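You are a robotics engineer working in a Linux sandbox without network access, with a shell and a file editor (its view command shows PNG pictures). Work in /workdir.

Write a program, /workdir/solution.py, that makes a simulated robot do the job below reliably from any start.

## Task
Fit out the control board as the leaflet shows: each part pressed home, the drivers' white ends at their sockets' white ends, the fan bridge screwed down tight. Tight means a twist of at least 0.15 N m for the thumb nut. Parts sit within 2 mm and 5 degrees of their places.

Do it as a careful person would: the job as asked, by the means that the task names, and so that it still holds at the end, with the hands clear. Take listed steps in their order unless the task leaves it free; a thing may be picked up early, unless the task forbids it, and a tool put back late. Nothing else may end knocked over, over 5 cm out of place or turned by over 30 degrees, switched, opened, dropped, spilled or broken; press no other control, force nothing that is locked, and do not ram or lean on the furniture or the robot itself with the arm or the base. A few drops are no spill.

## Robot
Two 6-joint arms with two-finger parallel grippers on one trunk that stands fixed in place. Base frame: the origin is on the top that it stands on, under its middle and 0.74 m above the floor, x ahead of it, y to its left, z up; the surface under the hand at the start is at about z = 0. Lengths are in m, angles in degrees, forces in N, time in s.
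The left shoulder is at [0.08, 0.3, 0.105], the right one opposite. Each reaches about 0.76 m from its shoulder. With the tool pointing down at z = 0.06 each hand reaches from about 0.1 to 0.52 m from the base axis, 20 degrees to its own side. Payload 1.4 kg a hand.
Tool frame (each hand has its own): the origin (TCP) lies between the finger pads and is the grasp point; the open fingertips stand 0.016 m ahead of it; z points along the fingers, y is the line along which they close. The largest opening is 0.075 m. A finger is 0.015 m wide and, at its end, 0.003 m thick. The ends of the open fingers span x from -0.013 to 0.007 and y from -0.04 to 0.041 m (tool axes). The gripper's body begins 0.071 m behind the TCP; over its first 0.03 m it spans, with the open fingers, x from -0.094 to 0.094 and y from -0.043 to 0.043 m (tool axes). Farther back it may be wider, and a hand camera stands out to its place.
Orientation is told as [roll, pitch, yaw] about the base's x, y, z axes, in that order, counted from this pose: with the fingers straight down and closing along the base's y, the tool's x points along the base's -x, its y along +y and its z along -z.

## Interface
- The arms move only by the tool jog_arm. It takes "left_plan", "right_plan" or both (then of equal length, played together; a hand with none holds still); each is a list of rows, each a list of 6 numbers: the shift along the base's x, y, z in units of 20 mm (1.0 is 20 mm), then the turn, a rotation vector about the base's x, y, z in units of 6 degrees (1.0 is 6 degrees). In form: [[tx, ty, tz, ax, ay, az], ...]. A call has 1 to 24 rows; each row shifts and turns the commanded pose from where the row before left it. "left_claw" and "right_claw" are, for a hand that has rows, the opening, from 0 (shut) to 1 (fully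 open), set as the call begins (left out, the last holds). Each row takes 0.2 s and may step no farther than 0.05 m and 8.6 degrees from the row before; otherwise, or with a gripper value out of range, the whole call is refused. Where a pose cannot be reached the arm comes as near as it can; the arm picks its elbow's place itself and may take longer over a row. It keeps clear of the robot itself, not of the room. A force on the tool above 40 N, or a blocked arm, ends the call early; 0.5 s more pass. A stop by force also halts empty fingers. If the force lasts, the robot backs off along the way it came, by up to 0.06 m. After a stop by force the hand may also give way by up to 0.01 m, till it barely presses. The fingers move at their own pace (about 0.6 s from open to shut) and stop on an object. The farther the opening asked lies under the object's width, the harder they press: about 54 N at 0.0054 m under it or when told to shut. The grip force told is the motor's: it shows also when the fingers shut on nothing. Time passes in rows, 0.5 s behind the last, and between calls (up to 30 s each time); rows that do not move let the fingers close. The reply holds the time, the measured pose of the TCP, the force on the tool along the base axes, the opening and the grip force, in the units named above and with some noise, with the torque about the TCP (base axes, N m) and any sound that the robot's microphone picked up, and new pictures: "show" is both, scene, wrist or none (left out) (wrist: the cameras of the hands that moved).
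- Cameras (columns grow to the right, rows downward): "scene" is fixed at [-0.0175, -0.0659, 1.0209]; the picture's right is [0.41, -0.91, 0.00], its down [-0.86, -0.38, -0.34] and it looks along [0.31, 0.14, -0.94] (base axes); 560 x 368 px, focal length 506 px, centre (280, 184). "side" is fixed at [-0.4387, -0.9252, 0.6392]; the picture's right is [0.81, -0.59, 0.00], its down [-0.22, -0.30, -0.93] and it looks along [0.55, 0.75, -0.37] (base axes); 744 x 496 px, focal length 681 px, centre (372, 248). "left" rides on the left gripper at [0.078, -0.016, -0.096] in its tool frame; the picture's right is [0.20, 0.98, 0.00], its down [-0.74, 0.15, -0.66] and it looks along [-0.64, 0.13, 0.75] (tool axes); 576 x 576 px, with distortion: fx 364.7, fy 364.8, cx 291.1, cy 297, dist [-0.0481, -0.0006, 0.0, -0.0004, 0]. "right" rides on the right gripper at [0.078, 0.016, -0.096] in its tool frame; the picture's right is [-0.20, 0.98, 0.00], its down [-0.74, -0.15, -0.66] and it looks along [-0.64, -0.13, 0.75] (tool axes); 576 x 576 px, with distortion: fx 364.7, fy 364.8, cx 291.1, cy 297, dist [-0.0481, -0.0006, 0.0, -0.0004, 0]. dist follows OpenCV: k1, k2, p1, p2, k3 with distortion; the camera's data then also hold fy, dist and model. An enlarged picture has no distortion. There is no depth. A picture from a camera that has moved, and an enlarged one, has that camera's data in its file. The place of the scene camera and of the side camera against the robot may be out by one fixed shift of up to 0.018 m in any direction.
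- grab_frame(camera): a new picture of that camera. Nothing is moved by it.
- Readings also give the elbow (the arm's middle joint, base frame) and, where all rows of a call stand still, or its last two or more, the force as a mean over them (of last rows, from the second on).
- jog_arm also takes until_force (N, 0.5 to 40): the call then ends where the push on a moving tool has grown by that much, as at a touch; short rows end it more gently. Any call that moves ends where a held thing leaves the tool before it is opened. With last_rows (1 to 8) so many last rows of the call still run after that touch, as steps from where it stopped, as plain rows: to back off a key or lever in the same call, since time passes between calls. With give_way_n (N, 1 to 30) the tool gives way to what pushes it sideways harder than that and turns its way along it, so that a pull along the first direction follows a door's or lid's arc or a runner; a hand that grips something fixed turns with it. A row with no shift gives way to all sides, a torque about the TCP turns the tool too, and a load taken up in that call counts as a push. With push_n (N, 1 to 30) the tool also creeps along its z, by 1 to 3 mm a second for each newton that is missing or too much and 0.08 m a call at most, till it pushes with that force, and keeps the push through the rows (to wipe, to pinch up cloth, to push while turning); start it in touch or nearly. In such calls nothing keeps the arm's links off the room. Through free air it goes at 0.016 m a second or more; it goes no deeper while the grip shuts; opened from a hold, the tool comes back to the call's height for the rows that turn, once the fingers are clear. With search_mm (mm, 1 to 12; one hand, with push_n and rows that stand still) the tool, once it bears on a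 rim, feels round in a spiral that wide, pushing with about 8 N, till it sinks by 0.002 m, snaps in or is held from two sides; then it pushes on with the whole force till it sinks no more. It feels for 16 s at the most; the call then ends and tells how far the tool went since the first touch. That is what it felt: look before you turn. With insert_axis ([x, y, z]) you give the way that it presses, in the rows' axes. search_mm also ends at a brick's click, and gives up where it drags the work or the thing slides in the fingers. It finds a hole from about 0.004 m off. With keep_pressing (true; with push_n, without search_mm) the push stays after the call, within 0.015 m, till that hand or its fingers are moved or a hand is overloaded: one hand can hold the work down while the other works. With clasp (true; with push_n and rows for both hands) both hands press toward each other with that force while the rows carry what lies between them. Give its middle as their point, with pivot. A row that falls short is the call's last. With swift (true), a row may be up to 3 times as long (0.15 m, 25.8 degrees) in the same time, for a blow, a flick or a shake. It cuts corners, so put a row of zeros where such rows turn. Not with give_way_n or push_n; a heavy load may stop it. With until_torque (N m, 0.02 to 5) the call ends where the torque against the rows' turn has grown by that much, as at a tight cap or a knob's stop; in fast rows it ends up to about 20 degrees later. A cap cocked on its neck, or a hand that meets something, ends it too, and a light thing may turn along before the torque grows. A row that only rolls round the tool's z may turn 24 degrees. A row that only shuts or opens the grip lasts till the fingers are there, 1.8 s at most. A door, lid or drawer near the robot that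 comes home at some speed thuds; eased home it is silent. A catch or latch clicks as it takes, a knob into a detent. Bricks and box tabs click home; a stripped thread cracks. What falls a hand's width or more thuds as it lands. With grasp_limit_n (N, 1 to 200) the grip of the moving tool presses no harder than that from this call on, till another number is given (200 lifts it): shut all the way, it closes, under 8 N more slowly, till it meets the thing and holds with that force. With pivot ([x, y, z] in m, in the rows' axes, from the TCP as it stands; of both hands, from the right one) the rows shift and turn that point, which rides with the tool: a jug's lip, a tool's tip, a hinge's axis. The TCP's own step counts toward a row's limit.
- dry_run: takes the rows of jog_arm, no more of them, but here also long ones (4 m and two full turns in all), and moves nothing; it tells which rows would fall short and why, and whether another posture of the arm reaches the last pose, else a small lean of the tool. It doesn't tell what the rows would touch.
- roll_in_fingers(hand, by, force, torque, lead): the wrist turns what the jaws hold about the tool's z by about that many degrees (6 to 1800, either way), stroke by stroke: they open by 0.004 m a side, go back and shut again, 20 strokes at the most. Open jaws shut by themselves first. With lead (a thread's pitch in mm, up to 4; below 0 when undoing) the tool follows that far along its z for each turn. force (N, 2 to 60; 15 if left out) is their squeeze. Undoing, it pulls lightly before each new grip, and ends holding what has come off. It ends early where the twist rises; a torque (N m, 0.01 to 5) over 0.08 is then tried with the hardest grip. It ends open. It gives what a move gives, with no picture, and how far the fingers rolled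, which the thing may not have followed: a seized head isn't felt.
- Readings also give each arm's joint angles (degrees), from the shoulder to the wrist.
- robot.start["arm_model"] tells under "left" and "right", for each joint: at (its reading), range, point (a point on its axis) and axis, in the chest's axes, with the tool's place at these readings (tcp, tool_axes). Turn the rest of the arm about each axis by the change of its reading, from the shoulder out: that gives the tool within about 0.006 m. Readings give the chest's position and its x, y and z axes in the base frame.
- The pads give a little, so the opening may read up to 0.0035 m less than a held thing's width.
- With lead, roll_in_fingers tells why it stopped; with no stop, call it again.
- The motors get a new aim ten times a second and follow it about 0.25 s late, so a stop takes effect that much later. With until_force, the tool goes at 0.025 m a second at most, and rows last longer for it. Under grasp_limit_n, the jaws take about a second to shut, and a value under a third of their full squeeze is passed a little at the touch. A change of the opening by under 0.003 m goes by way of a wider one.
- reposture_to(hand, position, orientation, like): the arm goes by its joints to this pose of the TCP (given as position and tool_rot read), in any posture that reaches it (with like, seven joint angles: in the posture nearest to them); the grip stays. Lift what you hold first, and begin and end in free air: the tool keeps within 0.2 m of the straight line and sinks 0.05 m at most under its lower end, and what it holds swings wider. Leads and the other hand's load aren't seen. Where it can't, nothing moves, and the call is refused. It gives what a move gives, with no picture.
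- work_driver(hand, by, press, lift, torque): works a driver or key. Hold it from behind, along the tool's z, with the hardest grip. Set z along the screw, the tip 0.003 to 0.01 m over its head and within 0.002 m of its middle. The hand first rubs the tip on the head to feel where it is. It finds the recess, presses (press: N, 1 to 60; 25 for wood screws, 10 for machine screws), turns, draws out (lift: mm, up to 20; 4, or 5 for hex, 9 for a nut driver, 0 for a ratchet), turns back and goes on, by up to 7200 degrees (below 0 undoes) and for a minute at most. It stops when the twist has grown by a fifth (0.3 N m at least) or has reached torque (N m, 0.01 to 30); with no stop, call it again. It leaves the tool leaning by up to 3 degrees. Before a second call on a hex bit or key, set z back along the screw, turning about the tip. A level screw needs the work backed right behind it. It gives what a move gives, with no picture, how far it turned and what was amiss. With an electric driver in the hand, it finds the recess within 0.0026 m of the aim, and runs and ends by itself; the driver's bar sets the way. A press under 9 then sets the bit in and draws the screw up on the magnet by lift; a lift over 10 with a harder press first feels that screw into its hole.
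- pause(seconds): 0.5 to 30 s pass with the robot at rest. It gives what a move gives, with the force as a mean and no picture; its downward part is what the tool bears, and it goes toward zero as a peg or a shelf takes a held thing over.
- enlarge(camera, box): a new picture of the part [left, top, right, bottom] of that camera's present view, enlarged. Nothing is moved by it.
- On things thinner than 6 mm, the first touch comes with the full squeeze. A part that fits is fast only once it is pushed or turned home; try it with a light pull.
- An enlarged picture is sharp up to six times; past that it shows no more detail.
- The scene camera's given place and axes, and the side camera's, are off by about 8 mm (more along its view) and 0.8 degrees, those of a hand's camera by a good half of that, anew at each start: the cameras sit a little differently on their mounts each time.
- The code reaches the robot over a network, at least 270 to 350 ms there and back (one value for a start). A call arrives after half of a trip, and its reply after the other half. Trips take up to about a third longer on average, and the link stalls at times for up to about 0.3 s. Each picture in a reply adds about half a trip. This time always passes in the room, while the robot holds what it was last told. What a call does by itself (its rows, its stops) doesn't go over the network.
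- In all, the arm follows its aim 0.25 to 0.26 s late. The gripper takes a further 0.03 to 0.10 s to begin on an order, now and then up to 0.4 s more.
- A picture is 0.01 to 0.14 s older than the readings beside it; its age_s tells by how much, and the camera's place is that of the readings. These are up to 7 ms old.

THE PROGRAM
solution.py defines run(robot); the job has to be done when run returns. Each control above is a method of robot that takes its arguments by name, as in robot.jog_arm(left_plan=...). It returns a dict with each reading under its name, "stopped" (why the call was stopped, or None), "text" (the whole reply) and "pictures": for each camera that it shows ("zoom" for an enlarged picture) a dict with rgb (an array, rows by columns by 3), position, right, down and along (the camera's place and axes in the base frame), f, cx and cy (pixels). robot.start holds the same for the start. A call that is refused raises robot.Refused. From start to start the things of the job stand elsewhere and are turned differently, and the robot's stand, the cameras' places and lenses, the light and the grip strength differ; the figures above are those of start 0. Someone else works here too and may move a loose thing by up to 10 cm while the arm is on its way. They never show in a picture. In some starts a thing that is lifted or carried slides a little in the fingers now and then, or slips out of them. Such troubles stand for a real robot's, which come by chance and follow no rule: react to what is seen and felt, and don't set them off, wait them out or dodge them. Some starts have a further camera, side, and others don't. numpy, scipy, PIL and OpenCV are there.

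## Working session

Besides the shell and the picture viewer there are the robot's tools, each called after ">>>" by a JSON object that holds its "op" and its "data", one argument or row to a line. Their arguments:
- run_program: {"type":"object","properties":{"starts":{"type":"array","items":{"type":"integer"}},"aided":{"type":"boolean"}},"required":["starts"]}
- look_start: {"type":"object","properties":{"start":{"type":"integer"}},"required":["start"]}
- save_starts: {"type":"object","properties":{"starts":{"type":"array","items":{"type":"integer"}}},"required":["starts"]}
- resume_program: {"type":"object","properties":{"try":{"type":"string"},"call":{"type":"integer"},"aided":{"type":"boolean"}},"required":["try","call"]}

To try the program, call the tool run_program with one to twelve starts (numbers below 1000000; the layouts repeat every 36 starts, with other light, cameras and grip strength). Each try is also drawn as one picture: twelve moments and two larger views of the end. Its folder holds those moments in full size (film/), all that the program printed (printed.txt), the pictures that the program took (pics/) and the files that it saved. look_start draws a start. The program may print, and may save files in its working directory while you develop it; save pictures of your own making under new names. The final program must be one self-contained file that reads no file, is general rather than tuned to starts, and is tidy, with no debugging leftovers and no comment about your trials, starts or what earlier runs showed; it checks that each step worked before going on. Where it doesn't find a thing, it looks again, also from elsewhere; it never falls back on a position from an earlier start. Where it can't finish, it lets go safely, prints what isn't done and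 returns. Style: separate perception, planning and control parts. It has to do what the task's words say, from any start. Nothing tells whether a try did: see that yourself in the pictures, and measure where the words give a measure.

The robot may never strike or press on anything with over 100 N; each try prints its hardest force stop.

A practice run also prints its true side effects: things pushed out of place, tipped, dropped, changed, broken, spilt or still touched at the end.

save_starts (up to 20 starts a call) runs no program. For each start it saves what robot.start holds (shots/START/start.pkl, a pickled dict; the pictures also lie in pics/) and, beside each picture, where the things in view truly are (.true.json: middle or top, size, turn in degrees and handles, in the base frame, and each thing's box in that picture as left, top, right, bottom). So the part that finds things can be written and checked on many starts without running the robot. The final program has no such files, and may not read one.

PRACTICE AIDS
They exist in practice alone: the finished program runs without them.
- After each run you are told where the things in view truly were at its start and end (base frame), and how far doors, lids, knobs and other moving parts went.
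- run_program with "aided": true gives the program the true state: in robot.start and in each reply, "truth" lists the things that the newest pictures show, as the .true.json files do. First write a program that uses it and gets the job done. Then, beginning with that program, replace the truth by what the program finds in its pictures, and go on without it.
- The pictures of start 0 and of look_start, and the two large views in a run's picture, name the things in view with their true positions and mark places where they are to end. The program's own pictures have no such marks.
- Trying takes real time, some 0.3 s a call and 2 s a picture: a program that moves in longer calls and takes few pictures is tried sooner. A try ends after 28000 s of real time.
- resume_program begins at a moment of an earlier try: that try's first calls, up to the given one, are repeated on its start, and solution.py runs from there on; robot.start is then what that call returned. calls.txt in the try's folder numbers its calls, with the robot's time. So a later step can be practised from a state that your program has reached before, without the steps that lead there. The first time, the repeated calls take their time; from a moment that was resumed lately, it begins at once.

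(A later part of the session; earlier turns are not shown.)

```bash
cd /workdir && ls && ls runs && wc -l src/*.py && cat runs/013_start28/debug.txt | head -80
```

```text
__pycache__
dev
pics
runs
shots
solution.py
src
start0
tmp
003_start0
004_start0
005_start0
005_start10
005_start3
005_start5
005_start7
006_start0
007_start1
007_start19
008_start1
009_start0
009_start1
009_start2
009_start3
010_start0
010_start4
011_start0
011_start3
011_start5
011_start7
012_start0
012_start1
012_start2
012_start7
013_start21
013_start27
013_start28
013_start3
    20 src/00_head.py
   175 src/10_geometry.py
    74 src/15_kinematics.py
   180 src/20_models.py
   266 src/30_fit.py
   179 src/40_calibration.py
    97 src/45_parts.py
   228 src/46_bench.py
   188 src/50_space.py
   159 src/55_grasps.py
   248 src/60_control.py
   237 src/70_eyes.py
   214 src/74_hands.py
   136 src/80_job.py
  2401 total
  74  147  SETBACK in calibrate  : the board was not found
  74  147  PRINT Stopped: the board was not found
  74  147  > recover 
  76  155  PRINT Not done: driver X, driver Y, driver Z, driver FEED, 15 A fuse, 10 A fuse, relay, BED plug, HEAD plug, fan bridge, left nut, right nut
  76  155  END wall 260 cpu 20
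```

```bash
cd /workdir && cat src/00_head.py src/10_geometry.py src/15_kinematics.py src/20_models.py
```

```text
"""Fits out the control board: drivers, fuses, relay, plugs, fan bridge and thumb nuts.

Sections: geometry, models of the things, perception, planning, control, the job.
Lengths are in mm and angles in degrees; a pose is a 4 x 4 matrix.
"""
import itertools
import os
from contextlib import suppress
from copy import copy
from dataclasses import dataclass, replace
from functools import lru_cache

os.environ.setdefault("OPENBLAS_NUM_THREADS", "1")

import cv2
import numpy as np
from numpy.lib.stride_tricks import sliding_window_view
from scipy.spatial.transform import Rotation

cv2.setNumThreads(1)


# ======================================================================================
# Geometry
# ======================================================================================

EX, EY, EZ = np.eye(3)


def unit(v):
    return v / (np.linalg.norm(v, axis=-1, keepdims=True) + 1e-12)


def rot(vector):
    """Rotation matrix of a rotation vector in degrees."""
    return cv2.Rodrigues(np.radians(np.asarray(vector, float)))[0]


def rotvec(matrix):
    return Rotation.from_matrix(matrix[:3, :3]).as_rotvec(degrees=True)


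def angle_between(a, b):
    return float(np.degrees(np.arccos(np.clip(unit(a) @ unit(b), -1, 1))))


def rot_between(a, b):
    """The smallest rotation that takes direction a to direction b."""
    axis = np.cross(a, b)
    if np.linalg.norm(axis) < 1e-9:
        axis = np.cross(a, EY if abs(a[1]) < 0.9 else EX)
    return rot(unit(axis) * angle_between(a, b))


def pose(position=(0, 0, 0), rotation=None):
    out = np.eye(4)
    out[:3, 3] = position
    if rotation is not None:
        out[:3, :3] = rotation
    return out


def inv(T):
    return pose(-T[:3, :3].T @ T[:3, 3], T[:3, :3].T)


def apply(T, points):
    return np.asarray(points, float) @ T[:3, :3].T + T[:3, 3]


def shifted(T, offset):
    return pose(T[:3, 3] + offset, T[:3, :3])


def nudged(T, step):
    """T shifted by step[:3] and turned about its own origin by step[3:]."""
    return pose(T[:3, 3] + step[:3], rot(step[3:]) @ T[:3, :3])


def difference(A, B):
    """The step with which nudged(B, step) is A."""
    return np.r_[A[:3, 3] - B[:3, 3], rotvec(A[:3, :3] @ B[:3, :3].T)]


def pose_gap(A, B):
    """Distance and angle between two poses."""
    step = difference(A, B)
    return float(np.linalg.norm(step[:3])), float(np.linalg.norm(step[3:]))


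class Solid:
    """A convex prism: a polygon drawn out along one axis from lo to hi, where it may end smaller.

    Its edges are rounded by `radius`; a `decal` is a flat marking, of which only the outline
    shows; `fine` marks detail that is left out of coarse searches.
    """

    def __init__(self, polygon, axis, lo, hi, material, radius=0.0, decal=False, fine=False, ending=None):
        count = len(polygon)
        self.corners = np.zeros((2 * count, 3))
        self.corners[:, [k for k in range(3) if k != axis]] = np.r_[polygon, polygon if ending is None else ending]
        self.corners[:, axis] = np.repeat([lo, hi], count)
        first, last = self.corners[:count], self.corners[count:]
        sides = unit(np.cross(np.roll(first, -1, axis=0) - first, last - first))
        sides *= np.sign(np.sum(sides * (first - self.corners.mean(0)), axis=1))[:, None]
        self.normals = np.r_[sides, np.outer([-1, 1], np.eye(3)[axis] * np.sign(hi - lo))]
        self.offsets = (self.normals @ self.corners.T).max(axis=1)
        # An edge is: two corners, two faces, and whether the surface is smooth across it.
        self.edges = [(count + i, count + (i + 1) % count, i, count + 1, 0) for i in range(count)]
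        if not decal:
            self.edges += [(i, (i + 1) % count, i, count, 0) for i in range(count)]
            self.edges += [(i, count + i, (i - 1) % count, i, int(count > 8)) for i in range(count)]
        self.material, self.radius, self.decal, self.fine = material, radius, decal, fine


def rectangle(u, v, width, height):
    return [(u + a * width / 2, v + b * height / 2) for a, b in ((-1, -1), (1, -1), (1, 1), (-1, 1))]


def circle(u, v, diameter, sides=16, phase=0.0):
    angles = np.radians(phase) + np.arange(sides) * 2 * np.pi / sides
    return np.c_[u + diameter / 2 * np.cos(angles), v + diameter / 2 * np.sin(angles)]


def block(x, y, width, depth, bottom, top, material, **options):
    return Solid(rectangle(x, y, width, depth), 2, bottom, top, material, **options)


def marking(polygon, axis, level, outward, material, **options):
    return Solid(polygon, axis, level, level + 0.03 * outward, material, decal=True, **options)


class Shape:
    """A rigid thing made of solids, ready for casting rays and for tracing its edges."""

    def __init__(self, solids):
        self.solids = solids
        most = max(len(s.normals) for s in solids)
        self.faces_each = most
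        self.normals = np.zeros((len(solids), most, 3))
        self.offsets = np.ones((len(solids), most))
        ends, faces, flags = [], [], []
        for i, s in enumerate(solids):
            self.normals[i, :len(s.normals)] = s.normals
            self.offsets[i, :len(s.normals)] = s.offsets
            edges = np.array(s.edges)
            ends.append(s.corners[edges[:, :2]])
            faces.append(edges[:, 2:4] + i * most)
            flags.append(np.c_[edges[:, 4], np.tile([s.radius, s.decal, s.fine], (len(edges), 1))])
        self.ends, self.edge_faces, flags = (np.concatenate(v) for v in (ends, faces, flags))
        self.smooth, self.decal, self.fine = (flags[:, k] > 0 for k in (0, 2, 3))
        self.radius = flags[:, 1]
        self.face_normals = self.normals.reshape(-1, 3)
        self.face_offsets = self.offsets.ravel()
        self.face_materials = np.repeat([MATERIAL_INDEX[s.material] for s in solids], most)
        self.lo = np.array([s.corners.min(0) for s in solids])
        self.hi = np.array([s.corners.max(0) for s in solids])
        pick = np.array(list(itertools.product((False, True), repeat=3)))
        self.boxes = np.where(pick, self.hi[:, None], self.lo[:, None])
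        self.corners = np.concatenate([s.corners for s in solids if not s.decal])
        self.centre = (self.lo.min(0) + self.hi.max(0)) / 2
        self.reach = np.linalg.norm(self.corners - self.centre, axis=1).max()

    def cast(self, in_camera, slopes):
        """First face (-1: none) and its depth on each ray (x/z, y/z) of the camera."""
        face, depth = np.full(len(slopes), -1), np.full(len(slopes), np.inf)
        boxes = apply(in_camera, self.boxes)
        flat = boxes[..., :2] / np.maximum(boxes[..., 2:], 1.0)
        lo, hi = flat.min(1), flat.max(1)
        x, y = slopes[:, :1], slopes[:, 1:]
        ray, solid = np.nonzero((x > lo[:, 0]) & (x < hi[:, 0]) & (y > lo[:, 1]) & (y < hi[:, 1]))
        if not len(ray):
            return face, depth
        eye = inv(in_camera)[:3, 3]
        directions = np.c_[slopes, np.ones(len(slopes))] @ in_camera[:3, :3]
        rate = np.einsum("pfk,pk->pf", self.normals[solid], directions[ray]) + 1e-12
        reach = (self.offsets - self.normals @ eye)[solid] / rate
        entries = np.where(rate < 0, reach, -np.inf)
        first, near = entries.argmax(1), entries.max(1)
        hits = np.flatnonzero((near > 0) & (near < np.where(rate > 0, reach, np.inf).min(1)))
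        hits = hits[np.argsort(-near[hits])]
        face[ray[hits]] = solid[hits] * self.faces_each + first[hits]
        depth[ray[hits]] = near[hits]
        return face, depth

    def edge_points(self, edge, share, eye):
        """Points on edges as seen from the eye; rounded edges lie a little inside."""
        start, end = self.ends[edge, 0], self.ends[edge, 1]
        points = start + (end - start) * share[:, None]
        normals = self.face_normals[self.edge_faces[edge]]
        both = normals.sum(1)
        grazing = unit(np.cross(end - start, points - eye))
        grazing *= np.sign(np.sum(grazing * both, axis=1))[:, None]
        crease = (np.einsum("pfk,pk->pf", normals, eye - points) > 0).all(1)
        return points + self.radius[edge, None] * (np.where(crease[:, None], unit(both), grazing) - both)


class Kinematics:
    """The six joints of one arm in closed form."""

    def __init__(self, model, chest):
        moving = [i for i, (lo, hi) in enumerate(model["range"]) if hi - lo > 5]
        self.at, self.range = np.array(model["at"])[moving], np.array(model["range"])[moving]
        self.points = (np.array(model["point"])[moving] + chest) * 1000
        self.axes = unit(np.array(model["axis"], float)[moving])
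        self.tool = pose((np.array(model["tcp"]) + chest) * 1000, Rotation.from_matrix(np.array(model["tool_axes"]).T).as_matrix())
        P, A = self.points, self.axes
        wrist = P[4] + A[4] * ((P[5] - P[4]) @ A[4])
        self.wrist = apply(inv(self.tool), wrist)
        self.base = np.array([P[0, 0], P[0, 1], P[1, 2]])
        self.shoulder = np.linalg.norm((P[1] - P[0])[:2])
        self.upper, self.fore, self.hand = (np.linalg.norm(v) for v in (P[2] - P[1], P[3] - P[2], wrist - P[3]))
        raw = self._angles(self.tool)
        side = np.array([-np.sin(raw[0]), np.cos(raw[0]), 0])
        self.sign = np.sign([A[0, 2], *(A[1:4] @ side), A[4] @ np.cross(side, EZ), A[5] @ self.tool[:3, 2]])
        self.zero = self.at - self.sign * np.degrees(raw)

    def _angles(self, tools):
        R = tools[..., :3, :3]
        wrist = tools[..., :3, 3] + R @ self.wrist - self.base
        heading = np.arctan2(wrist[..., 1], wrist[..., 0])
        out = np.stack([np.cos(heading), np.sin(heading), 0 * heading], -1)
        along = R[..., 2]
        lean = np.arcsin(np.clip(along[..., 1] * out[..., 0] - along[..., 0] * out[..., 1], -1, 1))
        dip = np.arctan2(-along[..., 2], np.sum(along * out, -1))
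        dip = np.where(dip < -np.pi / 2, dip + 2 * np.pi, dip)
        r = np.sum(wrist * out, -1) - self.shoulder - self.hand * np.cos(dip)
        h = wrist[..., 2] + self.hand * np.sin(dip)
        fold = (r * r + h * h - self.upper ** 2 - self.fore ** 2) / (2 * self.upper * self.fore)
        elbow = np.arccos(np.where(np.abs(fold) <= 1, fold, np.nan))
        shoulder = -np.arctan2(h, r) - np.arctan2(self.fore * np.sin(elbow), self.upper + self.fore * fold)
        up = out * np.sin(dip)[..., None] + EZ * np.cos(dip)[..., None]
        roll = np.arctan2(np.sum(up * R[..., 1], -1), -np.sum(up * R[..., 0], -1))
        return np.stack([heading, shoulder, elbow, dip - shoulder - elbow, lean, roll], -1)

    def joints(self, tools):
        """Joint angles for one tool pose or a stack of them; nan where out of reach."""
        return self.zero + self.sign * np.degrees(self._angles(tools))

    def margin(self, q):
        """Degrees that the joints keep from their limits (negative: out of reach)."""
        return np.nan_to_num(np.minimum(q - self.range[:, 0], self.range[:, 1] - q).min(-1), nan=-99.0)

    def chain(self, q):
        """A point on each joint's axis, each axis, and the tool pose."""
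        T, points, axes = np.eye(4), [], []
        for point, axis, angle in zip(self.points, self.axes, q - self.at):
            points.append(apply(T, point))
            axes.append(T[:3, :3] @ axis)
            turn = rot(axis * angle)
            T = T @ pose(point - turn @ point, turn)
        return np.array(points), np.array(axes), T @ self.tool

    def forward(self, q):
        return self.chain(q)[2]

    def jacobian(self, q, point):
        """Shift of a point that rides with the tool, and the tool's turn, per degree of each joint."""
        points, axes, _ = self.chain(q)
        return np.r_[np.radians(np.cross(axes, point - points)).T, axes.T]

    def limbs(self, tools):
        """Shoulder, elbow, forearm's end, wrist and wrist motor for a stack of tool poses."""
        heading, shoulder, elbow, bend = np.moveaxis(self._angles(tools)[..., :4, None], -2, 0)
        out = np.cos(heading) * EX + np.sin(heading) * EY
        dips = [shoulder, shoulder + elbow, shoulder + elbow + bend, shoulder + elbow + bend - np.pi / 2]
        links = [length * (out * np.cos(dip) - EZ * np.sin(dip))
                 for length, dip in zip((self.upper, self.fore, self.hand, 45.0), dips)]
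        return np.cumsum(np.stack([self.base + self.shoulder * out] + links, -2), axis=-2)


# ======================================================================================
# Models of the things
# ======================================================================================
# A part's frame has its origin in the plane on which it sits when home, z up, -y to the front.
# The board's frame has its origin on the printed face, x to the right and y to the back.

MATERIALS = {  # colour, rank of brightness
    "ground": ((100, 103, 110), 2), "black": ((45, 45, 47), 1), "slot": ((12, 12, 12), -1),
    "white": ((225, 225, 218), 4), "metal": ((185, 187, 190), 3), "brass": ((170, 130, 45), 2),
    "blue": ((30, 75, 175), 2), "gold": ((200, 135, 30), 2), "sky": ((40, 125, 205), 2),
    "red": ((210, 35, 35), 2), "yellow": ((230, 170, 25), 3), "green": ((60, 150, 75), 3),
    "orange": ((230, 110, 30), 3), "pcb": ((25, 105, 55), 2), "tan": ((200, 150, 90), 3),
    "pink": ((232, 150, 165), 3),
}
MATERIAL_INDEX = {name: i for i, name in enumerate(MATERIALS)}
HUES = unit(np.array([colour for colour, _ in MATERIALS.values()], float))
SHADE_RANK = np.array([rank for _, rank in MATERIALS.values()])

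BOARD_HEIGHT = 15.6
DRIVER_X, PLUG_X, FUSE_X, RELAY_X, POST_X = (-45, -15, 15, 45), (-68, -36), (-3, 30), 66, (-76, 76)
BACK_ROW, FRONT_ROW = 30, -28
POST_TOP, STUD_TOP, PLATE = 31, 43, 4


def blade(middle, width, length, bevel=1.0):
    half = width / 2
    side = [(half, 0), (half, bevel - length), (half - 0.8 * bevel, -length)]
    return [(middle + u, v) for u, v in side] + [(middle - u, v) for u, v in side[::-1]]


def lettering(lines, level, width):
    """Strokes of print along polylines."""
    strokes = []
    for line in lines:
        for a, b in zip(np.array(line[:-1]), np.array(line[1:])):
            aside = unit(b - a)[::-1] * [width / 2, -width / 2]
            strokes.append(marking([a - aside, b - aside, b + aside, a + aside], 2, level, 1, "black", fine=True))
    return strokes


def driver_solids(colour):
    solids = [block(0, 0, 15.2, 20.4, 0, 2.45, "black"), block(0, 0, 15.2, 20.4, 2.45, 4.05, colour),
              block(0, -8.05, 15.2, 4.3, 4.05, 9, "white", radius=0.3), block(0, 2.3, 14, 14.6, 4.05, 7, colour)]
    solids += [block((k - 2.5) * 2.55, 2.3, 1.25, 14.6, 7, 17, colour, fine=0 < k < 5) for k in range(6)]
    return solids + [block(x, (k - 3.5) * 2.54, 0.75, 0.75, -6, 0, "brass", fine=0 < k < 7)
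                     for x in (-6.35, 6.35) for k in range(8)]


def plug_solids():
    solids = [block(0, 0, 17.1, 11.9, 0, 15, "green", radius=0.5)]
    solids += [Solid(blade(x, width, 7.9), 1, -3.45, 3.45, "green") for x, width in ((-3.66, 6.5), (4.38, 4.5))]
    for x in (-3.8, 3.8):
        solids += [marking(rectangle(x, 1, 4.55, 5.1), 2, 15, 1, "black"),
                   Solid(circle(x, 9.05, 4.3), 1, -5.95, -6.45, "metal"),
                   marking(rectangle(x, 9.05, 4.1, 0.8), 1, -6.45, -1, "black", fine=True)]
    return solids


def relay_solids():
    two = np.array([(-4.55, 2.4), (-4.1, 3.0), (-3.3, 3.0), (-2.85, 2.3), (-4.6, 0.25), (-2.45, 0.25)])
    nought = circle(-1.0, -2.65, 2.0, 8, 22.5) * [0.92, 1.5] + [-0.1, 1.32]
    text = [two + [0, 1.05], two + [0, -4.3], np.r_[nought, nought[:1]],
            [(-0.4, 1.05), (-0.4, 4.3), (-2.0, 1.95), (0.35, 1.95)], [(2.1, 4.35), (3.35, 1.1), (4.6, 4.35)],
            [(2.1, -4.3), (3.35, -1.0), (4.6, -4.3)], [(2.6, -3.2), (4.1, -3.2)]]
    return ([block(0, 0, 22.6, 15.2, 0, 25.1, "yellow", radius=0.9)] + lettering(text, 25.2, 0.6)
            + [Solid(blade(0, 6.4, 9, 1.2), 0, x - 0.4, x + 0.4, "metal") for x in (-8, 2.4, 7.4)])


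def fuse_solids(colour):
    solids = [block(0, 0, 18.55, 4.2, 0, 10.3, colour, radius=0.4), block(0, 0, 19.1, 4.9, 10.3, 12.4, colour, radius=0.4)]
    return solids + [Solid(blade(x, 5.3, 6.5), 1, -0.35, 0.35, "metal") for x in (-4.65, 4.65)]


def nut_solids():
    return [Solid(circle(0, 0, 11.2, 24), 2, 0, 10.8, "metal"), Solid(circle(0, 0, 22.2, 32), 2, 10.8, 21.2, "metal"),
            marking(circle(0, 0, 20.4, 32), 2, 22, 1, "white"), marking(circle(0, 0, 5.7), 2, 22.03, 1, "black")]


def bridge_solids():
    solids = [block(0, 0, 172, 44.2, 0, PLATE + 0.2, "orange", radius=0.5)]
    for side in (-1, 1):
        x = 24 * side
        solids += [marking(circle(76 * side, 0, 6.6), 2, PLATE + 0.2, 1, "black"), block(x, 0, 39.7, 39.7, PLATE, 14, "black"),
                   marking(circle(x, 0, 17.1, 24), 2, 14, 1, "white")]
        solids += [marking(circle(x + a, b, 4.5, 12), 2, 14.3, 1, "metal", fine=True) for a in (-16, 16) for b in (-16, 16)]
    return solids


def board_solids():
    def socket(x, y, width, depth, height, material, holes, inside="slot"):
        return [block(x, y, width, depth, 0, height, material)] + [
            marking(rectangle(x + at, y, *size), 2, height, 1, inside, fine=True) for at, *size in holes]

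    solids = [block(0, 3, 180, 114.6, -1.6, 0, "pcb"), block(0, 3, 196, 124, -BOARD_HEIGHT, 6 - BOARD_HEIGHT, "pcb", radius=2)]
    for x in DRIVER_X:
        solids += socket(x, BACK_ROW, 18.9, 24, 8.5, "black", [(-6.35, 3.1, 20.85), (6.35, 3.1, 20.85)])
        solids += [block(x, BACK_ROW - 13.27, 18.9, 2.55, 0, 8.45, "white"), Solid(circle(x, 54, 6.35), 2, 0, 7.5, "metal", radius=0.4)]
    for x in PLUG_X:
        solids += socket(x, FRONT_ROW, 18.9, 12.9, 10, "green", [(-3.66, 8.6, 9.1), (4.44, 6.6, 9.1)], "pcb")
    for x in FUSE_X:
        solids += socket(x, FRONT_ROW, 21.3, 7.3, 10, "black", [(-4.65, 7.7, 3.3), (4.65, 7.7, 3.3)])
    solids += socket(RELAY_X, FRONT_ROW, 24.1, 16.9, 11, "black", [(x, 3.3, 8.9) for x in (-8, 2.4, 7.4)])
    for x in POST_X:
        solids += [Solid(circle(x, BACK_ROW, 10, 6, 30), 2, 0, POST_TOP, "brass"),
                   Solid(circle(x, BACK_ROW, 5.05), 2, POST_TOP, STUD_TOP - 1.1, "metal"),
                   marking(circle(x, BACK_ROW, 3.1), 2, STUD_TOP, 1, "white"), marking(circle(np.sign(x) * 94.1, 3, 6), 2, -8, 1, "metal")]
        solids += [marking(circle(np.sign(x) * 85, y, 5), 2, 1.6, 1, "metal") for y in (-49, 55)]
    for first, count in ((-80, 11), (32, 9)):
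        for k, y in itertools.product(range(count), (0, -9)):
            solids += [block(first + 6 * k, y, 3.4, 1.7, 0, 0.63, "metal", fine=True),
                       marking(rectangle(first + 6 * k, y, 2.14, 1.7), 2, 0.63, 1, "tan" if y and k % 2 == 0 else "black", fine=True)]
    return solids + [block(0, -3, 14, 14, 0, 1.3, "black"), block(0, -3, 17, 12.2, 0, 0.6, "metal"),
                     block(0, -3, 12.2, 17, 0, 0.6, "metal"), block(18.1, -3, 10.3, 4, 0, 2.9, "metal", radius=1)]


def stand_solids():
    solids = [block(0, 0, 140, 96, 0, 5, "metal", radius=1)]
    for x, y, width, depth, top in ((-46, 24, 27, 16.5, 16), (0, 24, 24.3, 10.3, 13.5), (46, 24, 24.3, 10.3, 13.5),
                                    (-26, -24, 23, 16.5, 15), (26, -24, 23, 16.5, 15)):
        solids += [block(x, y, width, depth, 5, top, "metal"), marking(rectangle(x, y, width - 8, depth - 8), 2, top, 1, "black")]
    return solids


@dataclass(eq=False)
class Kind:
    """A sort of part.

    Each of its `holds` is a pair of faces for the fingers: the heading of the line across them, their
    distance apart, their length, and their lower and upper edges. `pins` is how far the part goes into
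    its place, `turns` are the turns about z that leave it the same, and `rests` the axes that may point
    up when it is set down. One that may only stand upright is only gripped from straight above.
    """
    name: str
    shape: Shape
    colour: str
    holds: tuple
    pins: float
    turns: tuple = (0,)
    rests: tuple = (EZ, EX, -EX, EY, -EY)


BLUE_DRIVER, GOLD_DRIVER = (Kind(f"{colour} driver", Shape(driver_solids(colour)), colour,
                                 ((0, 15.2, 19, 0, 14), (90, 20.4, 15, 0, 9)), 6) for colour in ("blue", "gold"))
BLUE_FUSE, RED_FUSE = (Kind(f"{name} fuse", Shape(fuse_solids(colour)), colour, ((0, 19.1, 4.6, 0, 12.4), (90, 4.9, 18, 0, 12.4)),
                            6.5, (0, 180), (EY, -EY)) for name, colour in (("blue", "sky"), ("red", "red")))
RELAY = Kind("relay", Shape(relay_solids()), "yellow", ((0, 22.6, 14, 0, 25), (90, 15.2, 21, 0, 25)), 9)
PLUG = Kind("plug", Shape(plug_solids()), "green", ((0, 17.1, 11.5, 0, 15), (90, 12.4, 16, 0, 15)), 7.9)
BRIDGE = Kind("fan bridge", Shape(bridge_solids()), "orange", ((90, 44.2, 30, 0, 6),), STUD_TOP - POST_TOP, (0, 180), (EZ,))
NUT = Kind("thumb nut", Shape(nut_solids()), None, ((90, 22.2, 10, 11, 21.5),), STUD_TOP - POST_TOP - PLATE,
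           tuple(range(0, 360, 15)), (EZ,))
SMALL_KINDS = (BLUE_DRIVER, GOLD_DRIVER, RELAY, PLUG, BLUE_FUSE, RED_FUSE, NUT)
BOARD, STAND, PAD = Shape(board_solids()), Shape(stand_solids()), Shape([block(0, 0, 124, 96, 0, 5, "pink", radius=1)])

# The leaflet's steps in their order: what goes where on the board.
STEPS = (
    [(f"driver {name}", kind, (x, BACK_ROW, 8.5)) for name, kind, x in
     zip(("X", "Y", "Z", "FEED"), 3 * [BLUE_DRIVER] + [GOLD_DRIVER], DRIVER_X)],
    [("15 A fuse", BLUE_FUSE, (FUSE_X[0], FRONT_ROW, 10)), ("10 A fuse", RED_FUSE, (FUSE_X[1], FRONT_ROW, 10))],
    [("relay", RELAY, (RELAY_X, FRONT_ROW, 11))] + [(f"{name} plug", PLUG, (x, FRONT_ROW, 10)) for name, x in zip(("BED", "HEAD"), PLUG_X)],
    [("fan bridge", BRIDGE, (0, BACK_ROW, POST_TOP))],
    [(f"{name} nut", NUT, (x, BACK_ROW, POST_TOP + PLATE)) for name, x in zip(("left", "right"), POST_X)],
)

# Sections of a finger in the tool's frame: z, back and front x, inner and outer y beyond half the opening.
FINGER = np.array([(16, -6.1, 4.5, 0, 1.8), (14.5, -6.3, 6.2, 0, 2.65), (3.15, -16.9, 5.7, 0.1, 5.06),
                   (-10.7, -28.8, 5.8, 0.75, 7.44), (-27, -44.1, 7.4, 1.8, 12.2), (-47, -76, 7.3, 3.0, 20.5),
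                   (-52, -94, 7.3, 3.2, 21.8), (-69, -94, 7.3, 3.2, 21.8)])
FULL_OPENING = 75.0


@lru_cache(maxsize=None)
def gripper_shape(opening):
    solids = [block(-44, 0, 100, 90, -90, -69, "black")]
    for side in (-1, 1):
        sections = [[(x, side * (opening / 2 + y)) for x, y in ((back, inner), (front, inner), (front, outer), (back, outer))]
                    for _, back, front, inner, outer in FINGER]
        solids += [Solid(sections[i], 2, FINGER[i, 0], FINGER[i + 1, 0], "black", ending=sections[i + 1]) for i in range(len(FINGER) - 1)]
    return Shape(solids)
```

```bash
cd /workdir && cat src/30_fit.py src/40_calibration.py
```

```text
# ======================================================================================
# Perception: pictures and fitting shapes to them
# ======================================================================================

COLOUR_WEIGHT = 0.3


class View:
    """An undistorted picture and the pose of the camera that took it."""

    def __init__(self, picture, camera):
        self.rgb = picture["rgb"].astype(np.float32)
        self.f, self.centre = float(picture["f"]), np.array([picture["cx"], picture["cy"]], float) - 0.5
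        self.camera = camera
        self.size = np.array(self.rgb.shape[1::-1])
        self._blurred = {}

    def blurred(self, sigma):
        if sigma not in self._blurred:
            self._blurred[sigma] = cv2.GaussianBlur(self.rgb, (0, 0), sigma)
        return self._blurred[sigma]

    def pixels(self, points):
        local = apply(inv(self.camera), points)
        return self.centre + self.f * local[..., :2] / np.maximum(local[..., 2:], 1.0)

    def depth(self, point):
        return float(apply(inv(self.camera), point)[2])

    def slopes(self, pixels):
        return (pixels - self.centre) / self.f

    def rays(self, pixels):
        slopes = self.slopes(np.asarray(pixels, float))
        return np.concatenate([slopes, np.ones_like(slopes[..., :1])], -1) @ self.camera[:3, :3].T

    def on_level(self, pixels, height):
        rays = self.rays(pixels)
        return self.camera[:3, 3] + rays * (height - self.camera[2, 3]) / np.minimum(rays[..., 2:], -1e-3)

    def contains(self, pixels, margin=0.0):
        return np.all((pixels >= margin) & (pixels <= self.size - 1 - margin), axis=-1)

    def hidden(self, pixels, depths, blockers):
        """Which pixels show one of the blockers (shape, pose) in front of these depths."""
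        out = np.zeros(len(pixels), bool)
        for shape, where in blockers:
            out |= shape.cast(inv(self.camera) @ where, self.slopes(pixels))[1] < depths
        return out


def camera_pose(picture):
    axes = np.column_stack([picture[k] for k in ("right", "down", "along")])
    return pose(np.array(picture["position"]) * 1000, Rotation.from_matrix(axes).as_matrix())


def sample(image, pixels):
    pixels = pixels.astype(np.float32)
    return cv2.remap(image, pixels[..., 0], pixels[..., 1], cv2.INTER_LINEAR, borderMode=cv2.BORDER_REPLICATE)


class Outline:
    """Points on the edges of a shape that a view shows, and the materials on either side."""

    def __init__(self, view, shape, where, spacing, blockers=(), coarse=False):
        in_camera = inv(view.camera) @ where
        eye = inv(in_camera)[:3, 3]
        facing = (shape.face_normals @ eye > shape.face_offsets)[shape.edge_faces]
        shown = np.where(shape.smooth, facing[:, 0] != facing[:, 1], facing.any(1))
        shown = np.where(shape.decal, facing[:, 1], shown) & ~(shape.fine & coarse)
        ends = view.pixels(apply(where, shape.ends))
        shown &= (ends.max(1) > 0).all(1) & (ends.min(1) < view.size).all(1)
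        along = ends[:, 1] - ends[:, 0]
        wanted = np.minimum(np.linalg.norm(along, axis=1), 2000) * shown / spacing
        counts = np.diff(np.floor(np.r_[0, np.cumsum(wanted)] + 0.5)).astype(int)
        edge = np.repeat(np.arange(len(counts)), counts)
        share = (np.arange(len(edge)) - np.repeat(np.cumsum(counts) - counts, counts) + 0.5) / counts[edge]
        points = shape.edge_points(edge, share, eye)
        pixels = view.pixels(apply(where, points))
        inside = view.contains(pixels, 3)
        edge, share, points, pixels = edge[inside], share[inside], points[inside], pixels[inside]
        depths = apply(in_camera, points)[:, 2]
        normals = unit(along[edge][:, ::-1] * [1, -1])
        aside = normals * (0.5 + 0.5 * shape.radius[edge] * view.f / depths)[:, None]
        face, depth = shape.cast(in_camera, view.slopes(np.concatenate([pixels - aside, pixels + aside])))
        face, depth = face.reshape(2, -1), depth.reshape(2, -1)
        own = (face // shape.faces_each == shape.edge_faces[edge, 0] // shape.faces_each) & (face >= 0)
        keep = own.any(0) & (own | (depth > depths - 0.6)).all(0)
        materials = np.where(face >= 0, shape.face_materials[face], 0)
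        parallel = np.sum(shape.face_normals[face[0]] * shape.face_normals[face[1]], axis=1) > 0.9
        keep &= ~((materials[0] == materials[1]) & parallel)
        keep[keep] = ~view.hidden(pixels[keep], depths[keep] - 0.5, blockers)
        self.edge, self.share, self.points = edge[keep], share[keep], points[keep]
        self.pixels, self.normals, self.materials = pixels[keep], normals[keep], materials[:, keep]

    def __len__(self):
        return len(self.edge)

    def responses(self, view, span, step):
        """How much the picture looks like each edge at offsets across it, and its plain slope."""
        offsets = np.arange(-span - 3, span + 4) * step
        spots = self.pixels[:, None] + self.normals[:, None] * offsets[:, None]
        along = (self.normals[:, ::-1] * [1, -1])[:, None] * 1.5 * step
        image = view.blurred(0.7 * step)
        colour = (sample(image, spots - along) + sample(image, spots) + sample(image, spots + along)) / 3
        slope = (colour[:, 4:-2] - colour[:, 2:-4])
        mean = (colour[:, :-6] + colour[:, 6:] + colour[:, 3:-3]) / 3
        level = np.linalg.norm(mean, axis=2) + 60
        hue = unit(mean + 4)
        shade = np.sum(slope * hue, axis=2)
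        tint = slope - shade[..., None] * hue
        before, after = self.materials
        order = np.sign(SHADE_RANK[after] - SHADE_RANK[before]) * (np.abs(SHADE_RANK[after] - SHADE_RANK[before]) > 1)
        change = HUES[after] - HUES[before]
        change = unit(change) * (np.linalg.norm(change, axis=1, keepdims=True) > 0.12)
        shade = np.where(order[:, None] == 0, np.abs(shade), np.maximum(shade * order[:, None], -0.25 * shade * order[:, None]))
        tinted = np.einsum("pok,pk->po", tint, change)
        tinted = np.where(change.any(1)[:, None], tinted, 0.5 * np.linalg.norm(tint, axis=2))
        return np.maximum(shade + 2.0 * tinted, 0) / level, np.linalg.norm(slope, axis=2)

    def candidates(self, view, span, step, count=3):
        """Offsets in pixels of the likeliest edges near each point, and their strengths (0 to 1)."""
        response, slope = self.responses(view, span + 1, step)
        peaks = (slope[:, 1:-1] >= slope[:, :-2]) & (slope[:, 1:-1] > slope[:, 2:])
        strength = response[:, 1:-1] * peaks
        best = np.argsort(-strength, axis=1)[:, :count]
        left, middle, right = (np.take_along_axis(slope, best + k, 1) for k in range(3))
        offsets = best - span + np.clip(0.5 * (right - left) / np.maximum(2 * middle - left - right, 1e-6), -0.5, 0.5)
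        strength = np.take_along_axis(strength, best, 1) ** 2
        return offsets * step, strength / (strength + 0.07 ** 2)

    def jacobian(self, view, where):
        """Pixels across each edge per mm of shift and per degree of turn of the shape."""
        lever = self.points @ where[:3, :3].T
        local = apply(inv(view.camera), lever + where[:3, 3])
        sideways = np.sum(self.normals * local[:, :2], axis=1) / local[:, 2]
        gradient = (np.c_[self.normals, -sideways] * view.f / local[:, 2:]) @ view.camera[:3, :3].T
        return np.c_[gradient, np.radians(np.cross(lever, gradient))]


@dataclass
class Fit:
    """A fitted pose, its information matrix, and how well the picture bears it out."""
    pose: np.ndarray
    information: np.ndarray
    support: float = 0.0
    evidence: float = 0.0
    points: int = 0

    def spread(self):
        return np.sqrt(np.diag(np.linalg.inv(self.information)))


def belief(shift, turn):
    """Information matrix of a pose that is known to within so many mm and degrees."""
    return np.diag(np.r_[np.broadcast_to(shift, 3), np.broadcast_to(turn, 3)] ** -2.0)


def fit_shape(view, shape, start, prior, reach=1.5, blockers=(), expected=None, quick=False):
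    """Moves a shape from its start pose till its edges lie on the picture's, up to `reach` mm away."""
    expected = start if expected is None else expected
    scale = view.f / max(view.depth(apply(start, shape.centre)), 60.0)
    ranges = [max(reach * scale, 3.0)]
    while ranges[-1] > 4.0:
        ranges.append(ranges[-1] / (2.5 if quick else 2.0))
    where, information = start, prior
    for search in ranges + ([] if quick else [2.5]):
        step = max(1, int(round(search / 7)))
        outline = Outline(view, shape, where, 7.0 if quick or step > 1 else 4.0, blockers, coarse=search > 1.2 * scale)
        if len(outline) < 12:
            return Fit(where, prior)
        offsets, strengths = outline.candidates(view, int(np.ceil(search / step)), step)
        J = outline.jacobian(view, where)
        bias, move = difference(expected, where), np.zeros(6)
        for width in np.maximum(search * np.array([0.6, 0.45, 0.35, 0.25, 0.2]), 0.6):
            misses = offsets - (J @ move)[:, None]
            weights = strengths * np.exp(-0.5 * (misses / width) ** 2)
            total = weights.sum(1)
            target = (weights * offsets).sum(1) / (total + 1e-9)
            weight = total / (total + 0.25) / (4 * width) ** 2
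            information = J.T @ (J * weight[:, None]) + prior
            move = np.linalg.solve(information, J.T @ (weight * target) + prior @ bias)
        where = nudged(where, move)
    misses = offsets - (J @ move)[:, None]
    found = (strengths * np.exp(-0.5 * (misses / 1.2) ** 2)).max(1)
    contrast = outline.materials[0] != outline.materials[1]
    length = (7.0 if quick else 4.0) / scale
    evidence = length * np.sum(found - np.where(contrast, 0.45, 0.2))
    return Fit(where, information, float(found[contrast].mean()) if contrast.any() else 0.0, evidence, len(outline))


def likeness(rgb, material):
    """How much each colour looks like the material, whatever its shading (0 to 1)."""
    colour = np.float32(MATERIALS[material][0])
    tint, wanted = rgb - rgb.mean(-1, keepdims=True), colour - colour.mean()
    strength = np.linalg.norm(tint, axis=-1)
    off_hue = np.degrees(np.arccos(np.clip(tint @ unit(wanted) / (strength + 1e-3), -1, 1)))
    saturation = strength / (np.linalg.norm(rgb, axis=-1) + 25) / (np.linalg.norm(wanted) / np.linalg.norm(colour))
    return np.clip((24 - off_hue) / 10, 0, 1) * np.clip((saturation - 0.35) / 0.2, 0, 1)


def covered(view, shape, where, spacing):
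    """Pixels on a grid that the shape covers, their materials and their depths."""
    corners = view.pixels(apply(where, shape.corners))
    lo, hi = np.maximum(corners.min(0), 0), np.minimum(corners.max(0), view.size - 1)
    grid = np.stack(np.meshgrid(*(np.arange(np.ceil(a / spacing), b / spacing) for a, b in zip(lo, hi))), -1)
    grid = grid.reshape(-1, 2) * spacing
    face, depth = shape.cast(inv(view.camera) @ where, view.slopes(grid))
    return grid[face >= 0], shape.face_materials[face[face >= 0]], depth[face >= 0]


def colour_evidence(view, kind, where, blockers=()):
    """Area in mm2 of the picture whose colour speaks for the part being there, less that against."""
    if kind.colour is None:
        return 0.0
    scale = view.f / view.depth(apply(where, kind.shape.centre))
    pixels, materials, depths = covered(view, kind.shape, where, 0.6 * scale)
    seen = ~view.hidden(pixels, depths, blockers)
    if not seen.any():
        return 0.0
    alike = likeness(sample(view.blurred(0.7), pixels[None, seen])[0], kind.colour)
    body = materials[seen] == MATERIAL_INDEX[kind.colour]
    return 0.36 * float(np.sum(np.where(body, 1.3 * alike - 0.3, 0.3 - 0.8 * alike)))


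def search_part(view, kind, centre, rotations, radius, blockers=(), keep=8):
    """Slides the part, in each rotation, over the picture round a point; the best poses first."""
    depth = view.depth(centre)
    zoom = min(2.0 * depth / view.f, 1.0)
    slide, half = int(radius * zoom * view.f / depth), int((radius + kind.shape.reach * 1.2 + 3) * zoom * view.f / depth)
    corner = view.pixels(centre) - half / zoom
    grid = np.stack(np.meshgrid(*2 * [np.arange(2 * half + 1)]), -1) / zoom + corner
    image = sample(view.blurred(round(max(0.45 / zoom, 0.5), 1)), grid)
    usable = view.contains(grid)
    usable &= ~view.hidden(grid.reshape(-1, 2), depth + 10, blockers).reshape(usable.shape)
    level = np.linalg.norm(cv2.blur(image, (5, 5)), axis=2) + 60
    dx, dy = (cv2.Sobel(image, cv2.CV_32F, a, 1 - a) / 4 for a in (1, 0))
    angles = np.radians(np.arange(8) * 22.5)
    slopes = np.array([np.linalg.norm(dx * np.cos(a) + dy * np.sin(a), axis=2) / level for a in angles], np.float32)
    slopes = np.maximum(slopes - 0.7 * np.roll(slopes, 4, axis=0), 0) ** 2
    maps = [cv2.GaussianBlur(cv2.dilate(s / (s + 0.1 ** 2), np.ones((2, 2))), (0, 0), 0.8) - 0.3 for s in slopes]
    alike = likeness(image, kind.colour) if kind.colour else np.full(usable.shape, 0.25)
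    maps = np.array(maps + [1.3 * alike - 0.3, 0.3 - 0.8 * alike], np.float32) * usable
    windows = sliding_window_view(maps, (2 * slide + 1, 2 * slide + 1), axis=(1, 2))
    found, pitch = [], 1.5 * view.f / depth
    for rotation in rotations:
        where = pose(centre - rotation @ kind.shape.centre, rotation)
        outline = Outline(view, kind.shape, where, pitch, coarse=True)
        inner, materials, _ = covered(view, kind.shape, where, pitch)
        direction = np.round(np.degrees(np.arctan2(outline.normals[:, 1], outline.normals[:, 0])) / 22.5).astype(int) % 8
        layer = np.r_[direction, np.where(materials == MATERIAL_INDEX.get(kind.colour), 8, 9)]
        weights = np.r_[np.where(outline.materials[0] == outline.materials[1], 0.8, 1.5), np.full(len(inner), 2.25 * COLOUR_WEIGHT)]
        spots = np.round((np.concatenate([outline.pixels, inner]) - corner) * zoom).astype(int) - slide
        spots = np.clip(spots, 0, windows.shape[1] - 1)
        score = np.tensordot(np.float32(weights), windows[layer, spots[:, 1], spots[:, 0]], 1)
        row, column = np.unravel_index(score.argmax(), score.shape)
        shift = view.camera[:3, :2] @ (np.array([column, row]) - slide) / zoom * depth / view.f
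        found.append((float(score.max()), shifted(where, shift)))
    found.sort(key=lambda item: -item[0])
    best = []
    for _, where in found:
        if len(best) < keep and all(pose_gap(where, other)[1] > 25 for other in best):
            best.append(where)
    return best


# ======================================================================================
# Perception: where the board, the hands and their cameras truly are
# ======================================================================================

class ArmModel:
    """The true pose of a tool and its camera, given the joint readings.

    The errors are, in groups of six: the joints' zeros, their gains, their play, their sag,
    the pose of the arm's foot, and the pose of the camera on the hand.
    """
    USUAL = np.r_[np.zeros(12), -0.15, np.full(5, -0.04), np.zeros(18)]
    SPREAD = np.r_[np.full(6, 3.0), np.full(6, 0.35), np.full(6, 0.03), np.full(6, 0.4),
                   2, 2, 2, 0.6, 0.6, 0.05, 4, 4, 8, 0.5, 0.5, 0.5]

    def __init__(self, kinematics, told_mount):
        self.kinematics, self.told_mount = kinematics, told_mount
        self.adopt(self.USUAL.copy())

    def adopt(self, errors):
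        self.errors = errors
        foot = pose(self.kinematics.base)
        self.foot = nudged(foot, errors[24:30]) @ inv(foot)
        self.mount = self.told_mount @ pose(errors[30:33], rot(errors[33:]))

    def terms(self, q, play):
        """What each joint's zero, gain, play and sag are multiplied by."""
        weight = apply(self.kinematics.forward(q), (-35, 0, -85))
        levers = np.degrees(self.kinematics.jacobian(q, weight)[2]) / 200
        return np.array([np.ones(6), (q - (0, 20, 90, 40, 90, 0)) / 100, play, levers])

    def bent(self, q, terms):
        return q + np.sum(self.errors[:24].reshape(4, 6) * terms, axis=0)

    def tool(self, q, play=np.zeros(6)):
        return self.foot @ self.kinematics.forward(self.bent(q, self.terms(q, play)))

    def rough_joints(self, tools):
        """Readings for a stack of true tool poses, to within a degree."""
        return self.kinematics.joints(inv(self.foot) @ tools) - self.errors[:6]

    def joints(self, tool, play=np.zeros(6)):
        q = self.rough_joints(tool)
        return q if np.isnan(q).any() else 2 * q + self.errors[:6] - self.bent(q, self.terms(q, play))

    def sensitivity(self, q, terms, point):
        """The camera's pose, and how a point that rides with it moves with each error."""
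        bent = self.bent(q, terms)
        camera = self.foot @ self.kinematics.forward(bent) @ self.mount
        joints = self.kinematics.jacobian(bent, apply(inv(self.foot), point))
        columns = [joints * row for row in terms]
        return camera, np.hstack(columns + [rigid_jacobian(pose(self.kinematics.base), point), rigid_jacobian(camera, point)])


def rigid_jacobian(frame, point):
    """Shift of a point and turn, per mm along and per degree about the axes of a frame that carries it."""
    axes = frame[:3, :3]
    return np.block([[axes, np.radians(np.cross(axes.T, point - frame[:3, 3])).T], [np.zeros((3, 3)), axes]])


class Calibration:
    """Finds the board's place and both arms' errors together from their views of the board."""

    def __init__(self, models):
        self.models, self.board, self.sightings, self.mounts = models, None, [], {}
        spreads = np.r_[100, 100, 30, np.concatenate([m.SPREAD for m in models])]
        self.prior = np.diag(spreads ** -2.0)
        self.information = self.prior

    def columns(self, model):
        first = 3 + len(model.SPREAD) * self.models.index(model)
        return np.r_[0:3, first:first + len(model.SPREAD)]

    def jacobian(self, model, q, terms):
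        """The camera's pose, and how the board's pose as seen by it depends on the unknowns."""
        camera, by_errors = model.sensitivity(q, terms, self.board[:3, 3])
        J = np.zeros((6, len(self.prior)))
        J[:, self.columns(model)] = np.hstack([-np.eye(6)[:, [0, 1, 5]], by_errors])
        joints = by_errors[:, :6]
        return camera, J, joints @ joints.T * 0.04 ** 2 + np.linalg.inv(belief(0.2, 0.04))

    def doubt(self, model, q):
        """Covariance of the board's pose as it would be seen from these joints."""
        _, J, noise = self.jacobian(model, q, model.terms(q, np.zeros(6)))
        return J @ np.linalg.solve(self.information, J.T) + noise

    def add_mount(self, model, fit):
        """Takes in a fit of the gripper's own shape, made in the tool's frame."""
        mount = inv(fit.pose) @ model.mount
        to_mount = rigid_jacobian(model.mount, np.zeros(3))
        covariance = np.linalg.inv(fit.information) + np.linalg.inv(belief(0.4, 0.4))
        self.mounts[model] = (mount, to_mount.T @ np.linalg.solve(covariance, to_mount))
        self.solve()

    def add_board(self, model, q, play, camera, fit):
        if self.board is None:
            self.board = pose((*fit.pose[:2, 3], BOARD_HEIGHT), rot(EZ * heading_of(fit.pose)))
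        self.sightings.append((model, q, model.terms(q, play), inv(camera) @ fit.pose, np.linalg.inv(fit.information)))
        self.solve()

    def solve(self):
        for sweep in range(4):
            gradient = self.prior @ np.r_[np.zeros(3), np.concatenate([m.errors - m.USUAL for m in self.models])]
            self.information = self.prior.copy()
            for model, (mount, weight) in self.mounts.items():
                columns, own = self.columns(model)[-6:], inv(mount) @ model.mount
                self.information[np.ix_(columns, columns)] += weight
                gradient[columns] += weight @ np.r_[own[:3, 3], rotvec(own)]
            for model, q, terms, seen, covariance in self.sightings:
                camera, J, noise = self.jacobian(model, q, terms)
                miss, weight = difference(camera @ seen, self.board), np.linalg.inv(covariance + noise)
                if sweep >= 2:
                    weight = weight / (1 + miss @ weight @ miss / 30)
                self.information += J.T @ weight @ J
                gradient += J.T @ weight @ miss
            step = -np.linalg.solve(self.information, gradient)
            if self.board is not None:
                self.board = nudged(self.board, np.r_[step[:2], 0, 0, 0, step[2]])
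            for model in self.models:
                model.adopt(model.errors + step[self.columns(model)[3:]])


def heading_of(T):
    return float(np.degrees(np.arctan2(T[1, 0], T[0, 0])))


def fit_gripper(view, opening):
    """The gripper's pose in a view whose camera is given in the tool's frame."""
    shape, fits = gripper_shape(opening), []
    for depth in (-12, -4, 4, 12):
        start = pose(view.camera[:3, 2] * depth)
        fits.append(fit_shape(view, shape, start, belief(6, 0.5), reach=9, quick=True))
    best = max(fits, key=lambda fit: fit.evidence)
    return fit_shape(view, shape, best.pose, belief(10, 0.5), reach=2, expected=np.eye(4))


def patches_of(mask, brush):
    """Outlines of the patches in a mask, with their holes filled and what is thinner than the brush cut off."""
    mask = cv2.morphologyEx(np.uint8(mask), cv2.MORPH_CLOSE, np.ones((5, 5)))
    cv2.drawContours(mask, cv2.findContours(mask, cv2.RETR_EXTERNAL, cv2.CHAIN_APPROX_SIMPLE)[0], -1, 1, cv2.FILLED)
    mask = cv2.morphologyEx(mask, cv2.MORPH_OPEN, cv2.getStructuringElement(cv2.MORPH_ELLIPSE, (int(brush) | 1,) * 2))
    return [contour[:, 0] for contour in cv2.findContours(mask, cv2.RETR_EXTERNAL, cv2.CHAIN_APPROX_SIMPLE)[0]]


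def rectangle_round(points):
    """Pose and sides of the least rectangle round points that lie level; x runs along its long side."""
    middle, sides, turn = cv2.minAreaRect(np.float32(points[:, :2]))
    return pose((*middle, points[0, 2]), rot(EZ * (turn + 90 * (sides[1] > sides[0])))), np.array(sorted(sides)[::-1])


def board_by_colour(view, near):
    """Rough poses of the board, from the green patch of about its size that lies nearest to a point."""
    image = view.blurred(1.0)
    green = image[..., 1] - np.maximum(image[..., 0], image[..., 2]) > 0.12 * image[..., 1] + 4
    patches = [rectangle_round(view.on_level(outline, 8.0)) for outline in patches_of(green, 10 * view.f / view.depth(near))]
    patches = [(where, sides) for where, sides in patches if 140 < sides[0] < 290 and 85 < sides[1] < 190]
    if not patches:
        return []
    where, sides = min(patches, key=lambda patch: np.linalg.norm(patch[0][:3, 3] - near))
    where = shifted(where, (where[:3, 3] - view.camera[:3, 3]) * (np.sqrt(197 * 128 / np.prod(sides)) - 1))
    return [where @ pose(rotation=rot(EZ * turn)) @ pose((0, -3, BOARD_HEIGHT - 8)) for turn in (0, 180)]


def find_board(view, expected, doubt, blockers):
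    """The board's pose in a view, or None; `expected` is known to within `doubt` mm."""
    loose = belief(25, 6)
    starts = [expected] if doubt < 30 else []
    for attempt in (starts, None):
        if attempt is None:
            attempt = [nudged(start, np.r_[np.zeros(3), tilt]) for start in board_by_colour(view, expected[:3, 3])
                       for tilt in (np.zeros(3), 4 * EX, -4 * EX, 4 * EY, -4 * EY)]
        fits = [fit_shape(view, BOARD, start, loose, reach=10, blockers=blockers, quick=True) for start in attempt]
        if fits:
            best = max(fits, key=lambda fit: fit.evidence)
            best = fit_shape(view, BOARD, best.pose, loose, reach=3, blockers=blockers)
            if best.support > 0.6:
                return best
    return None
```

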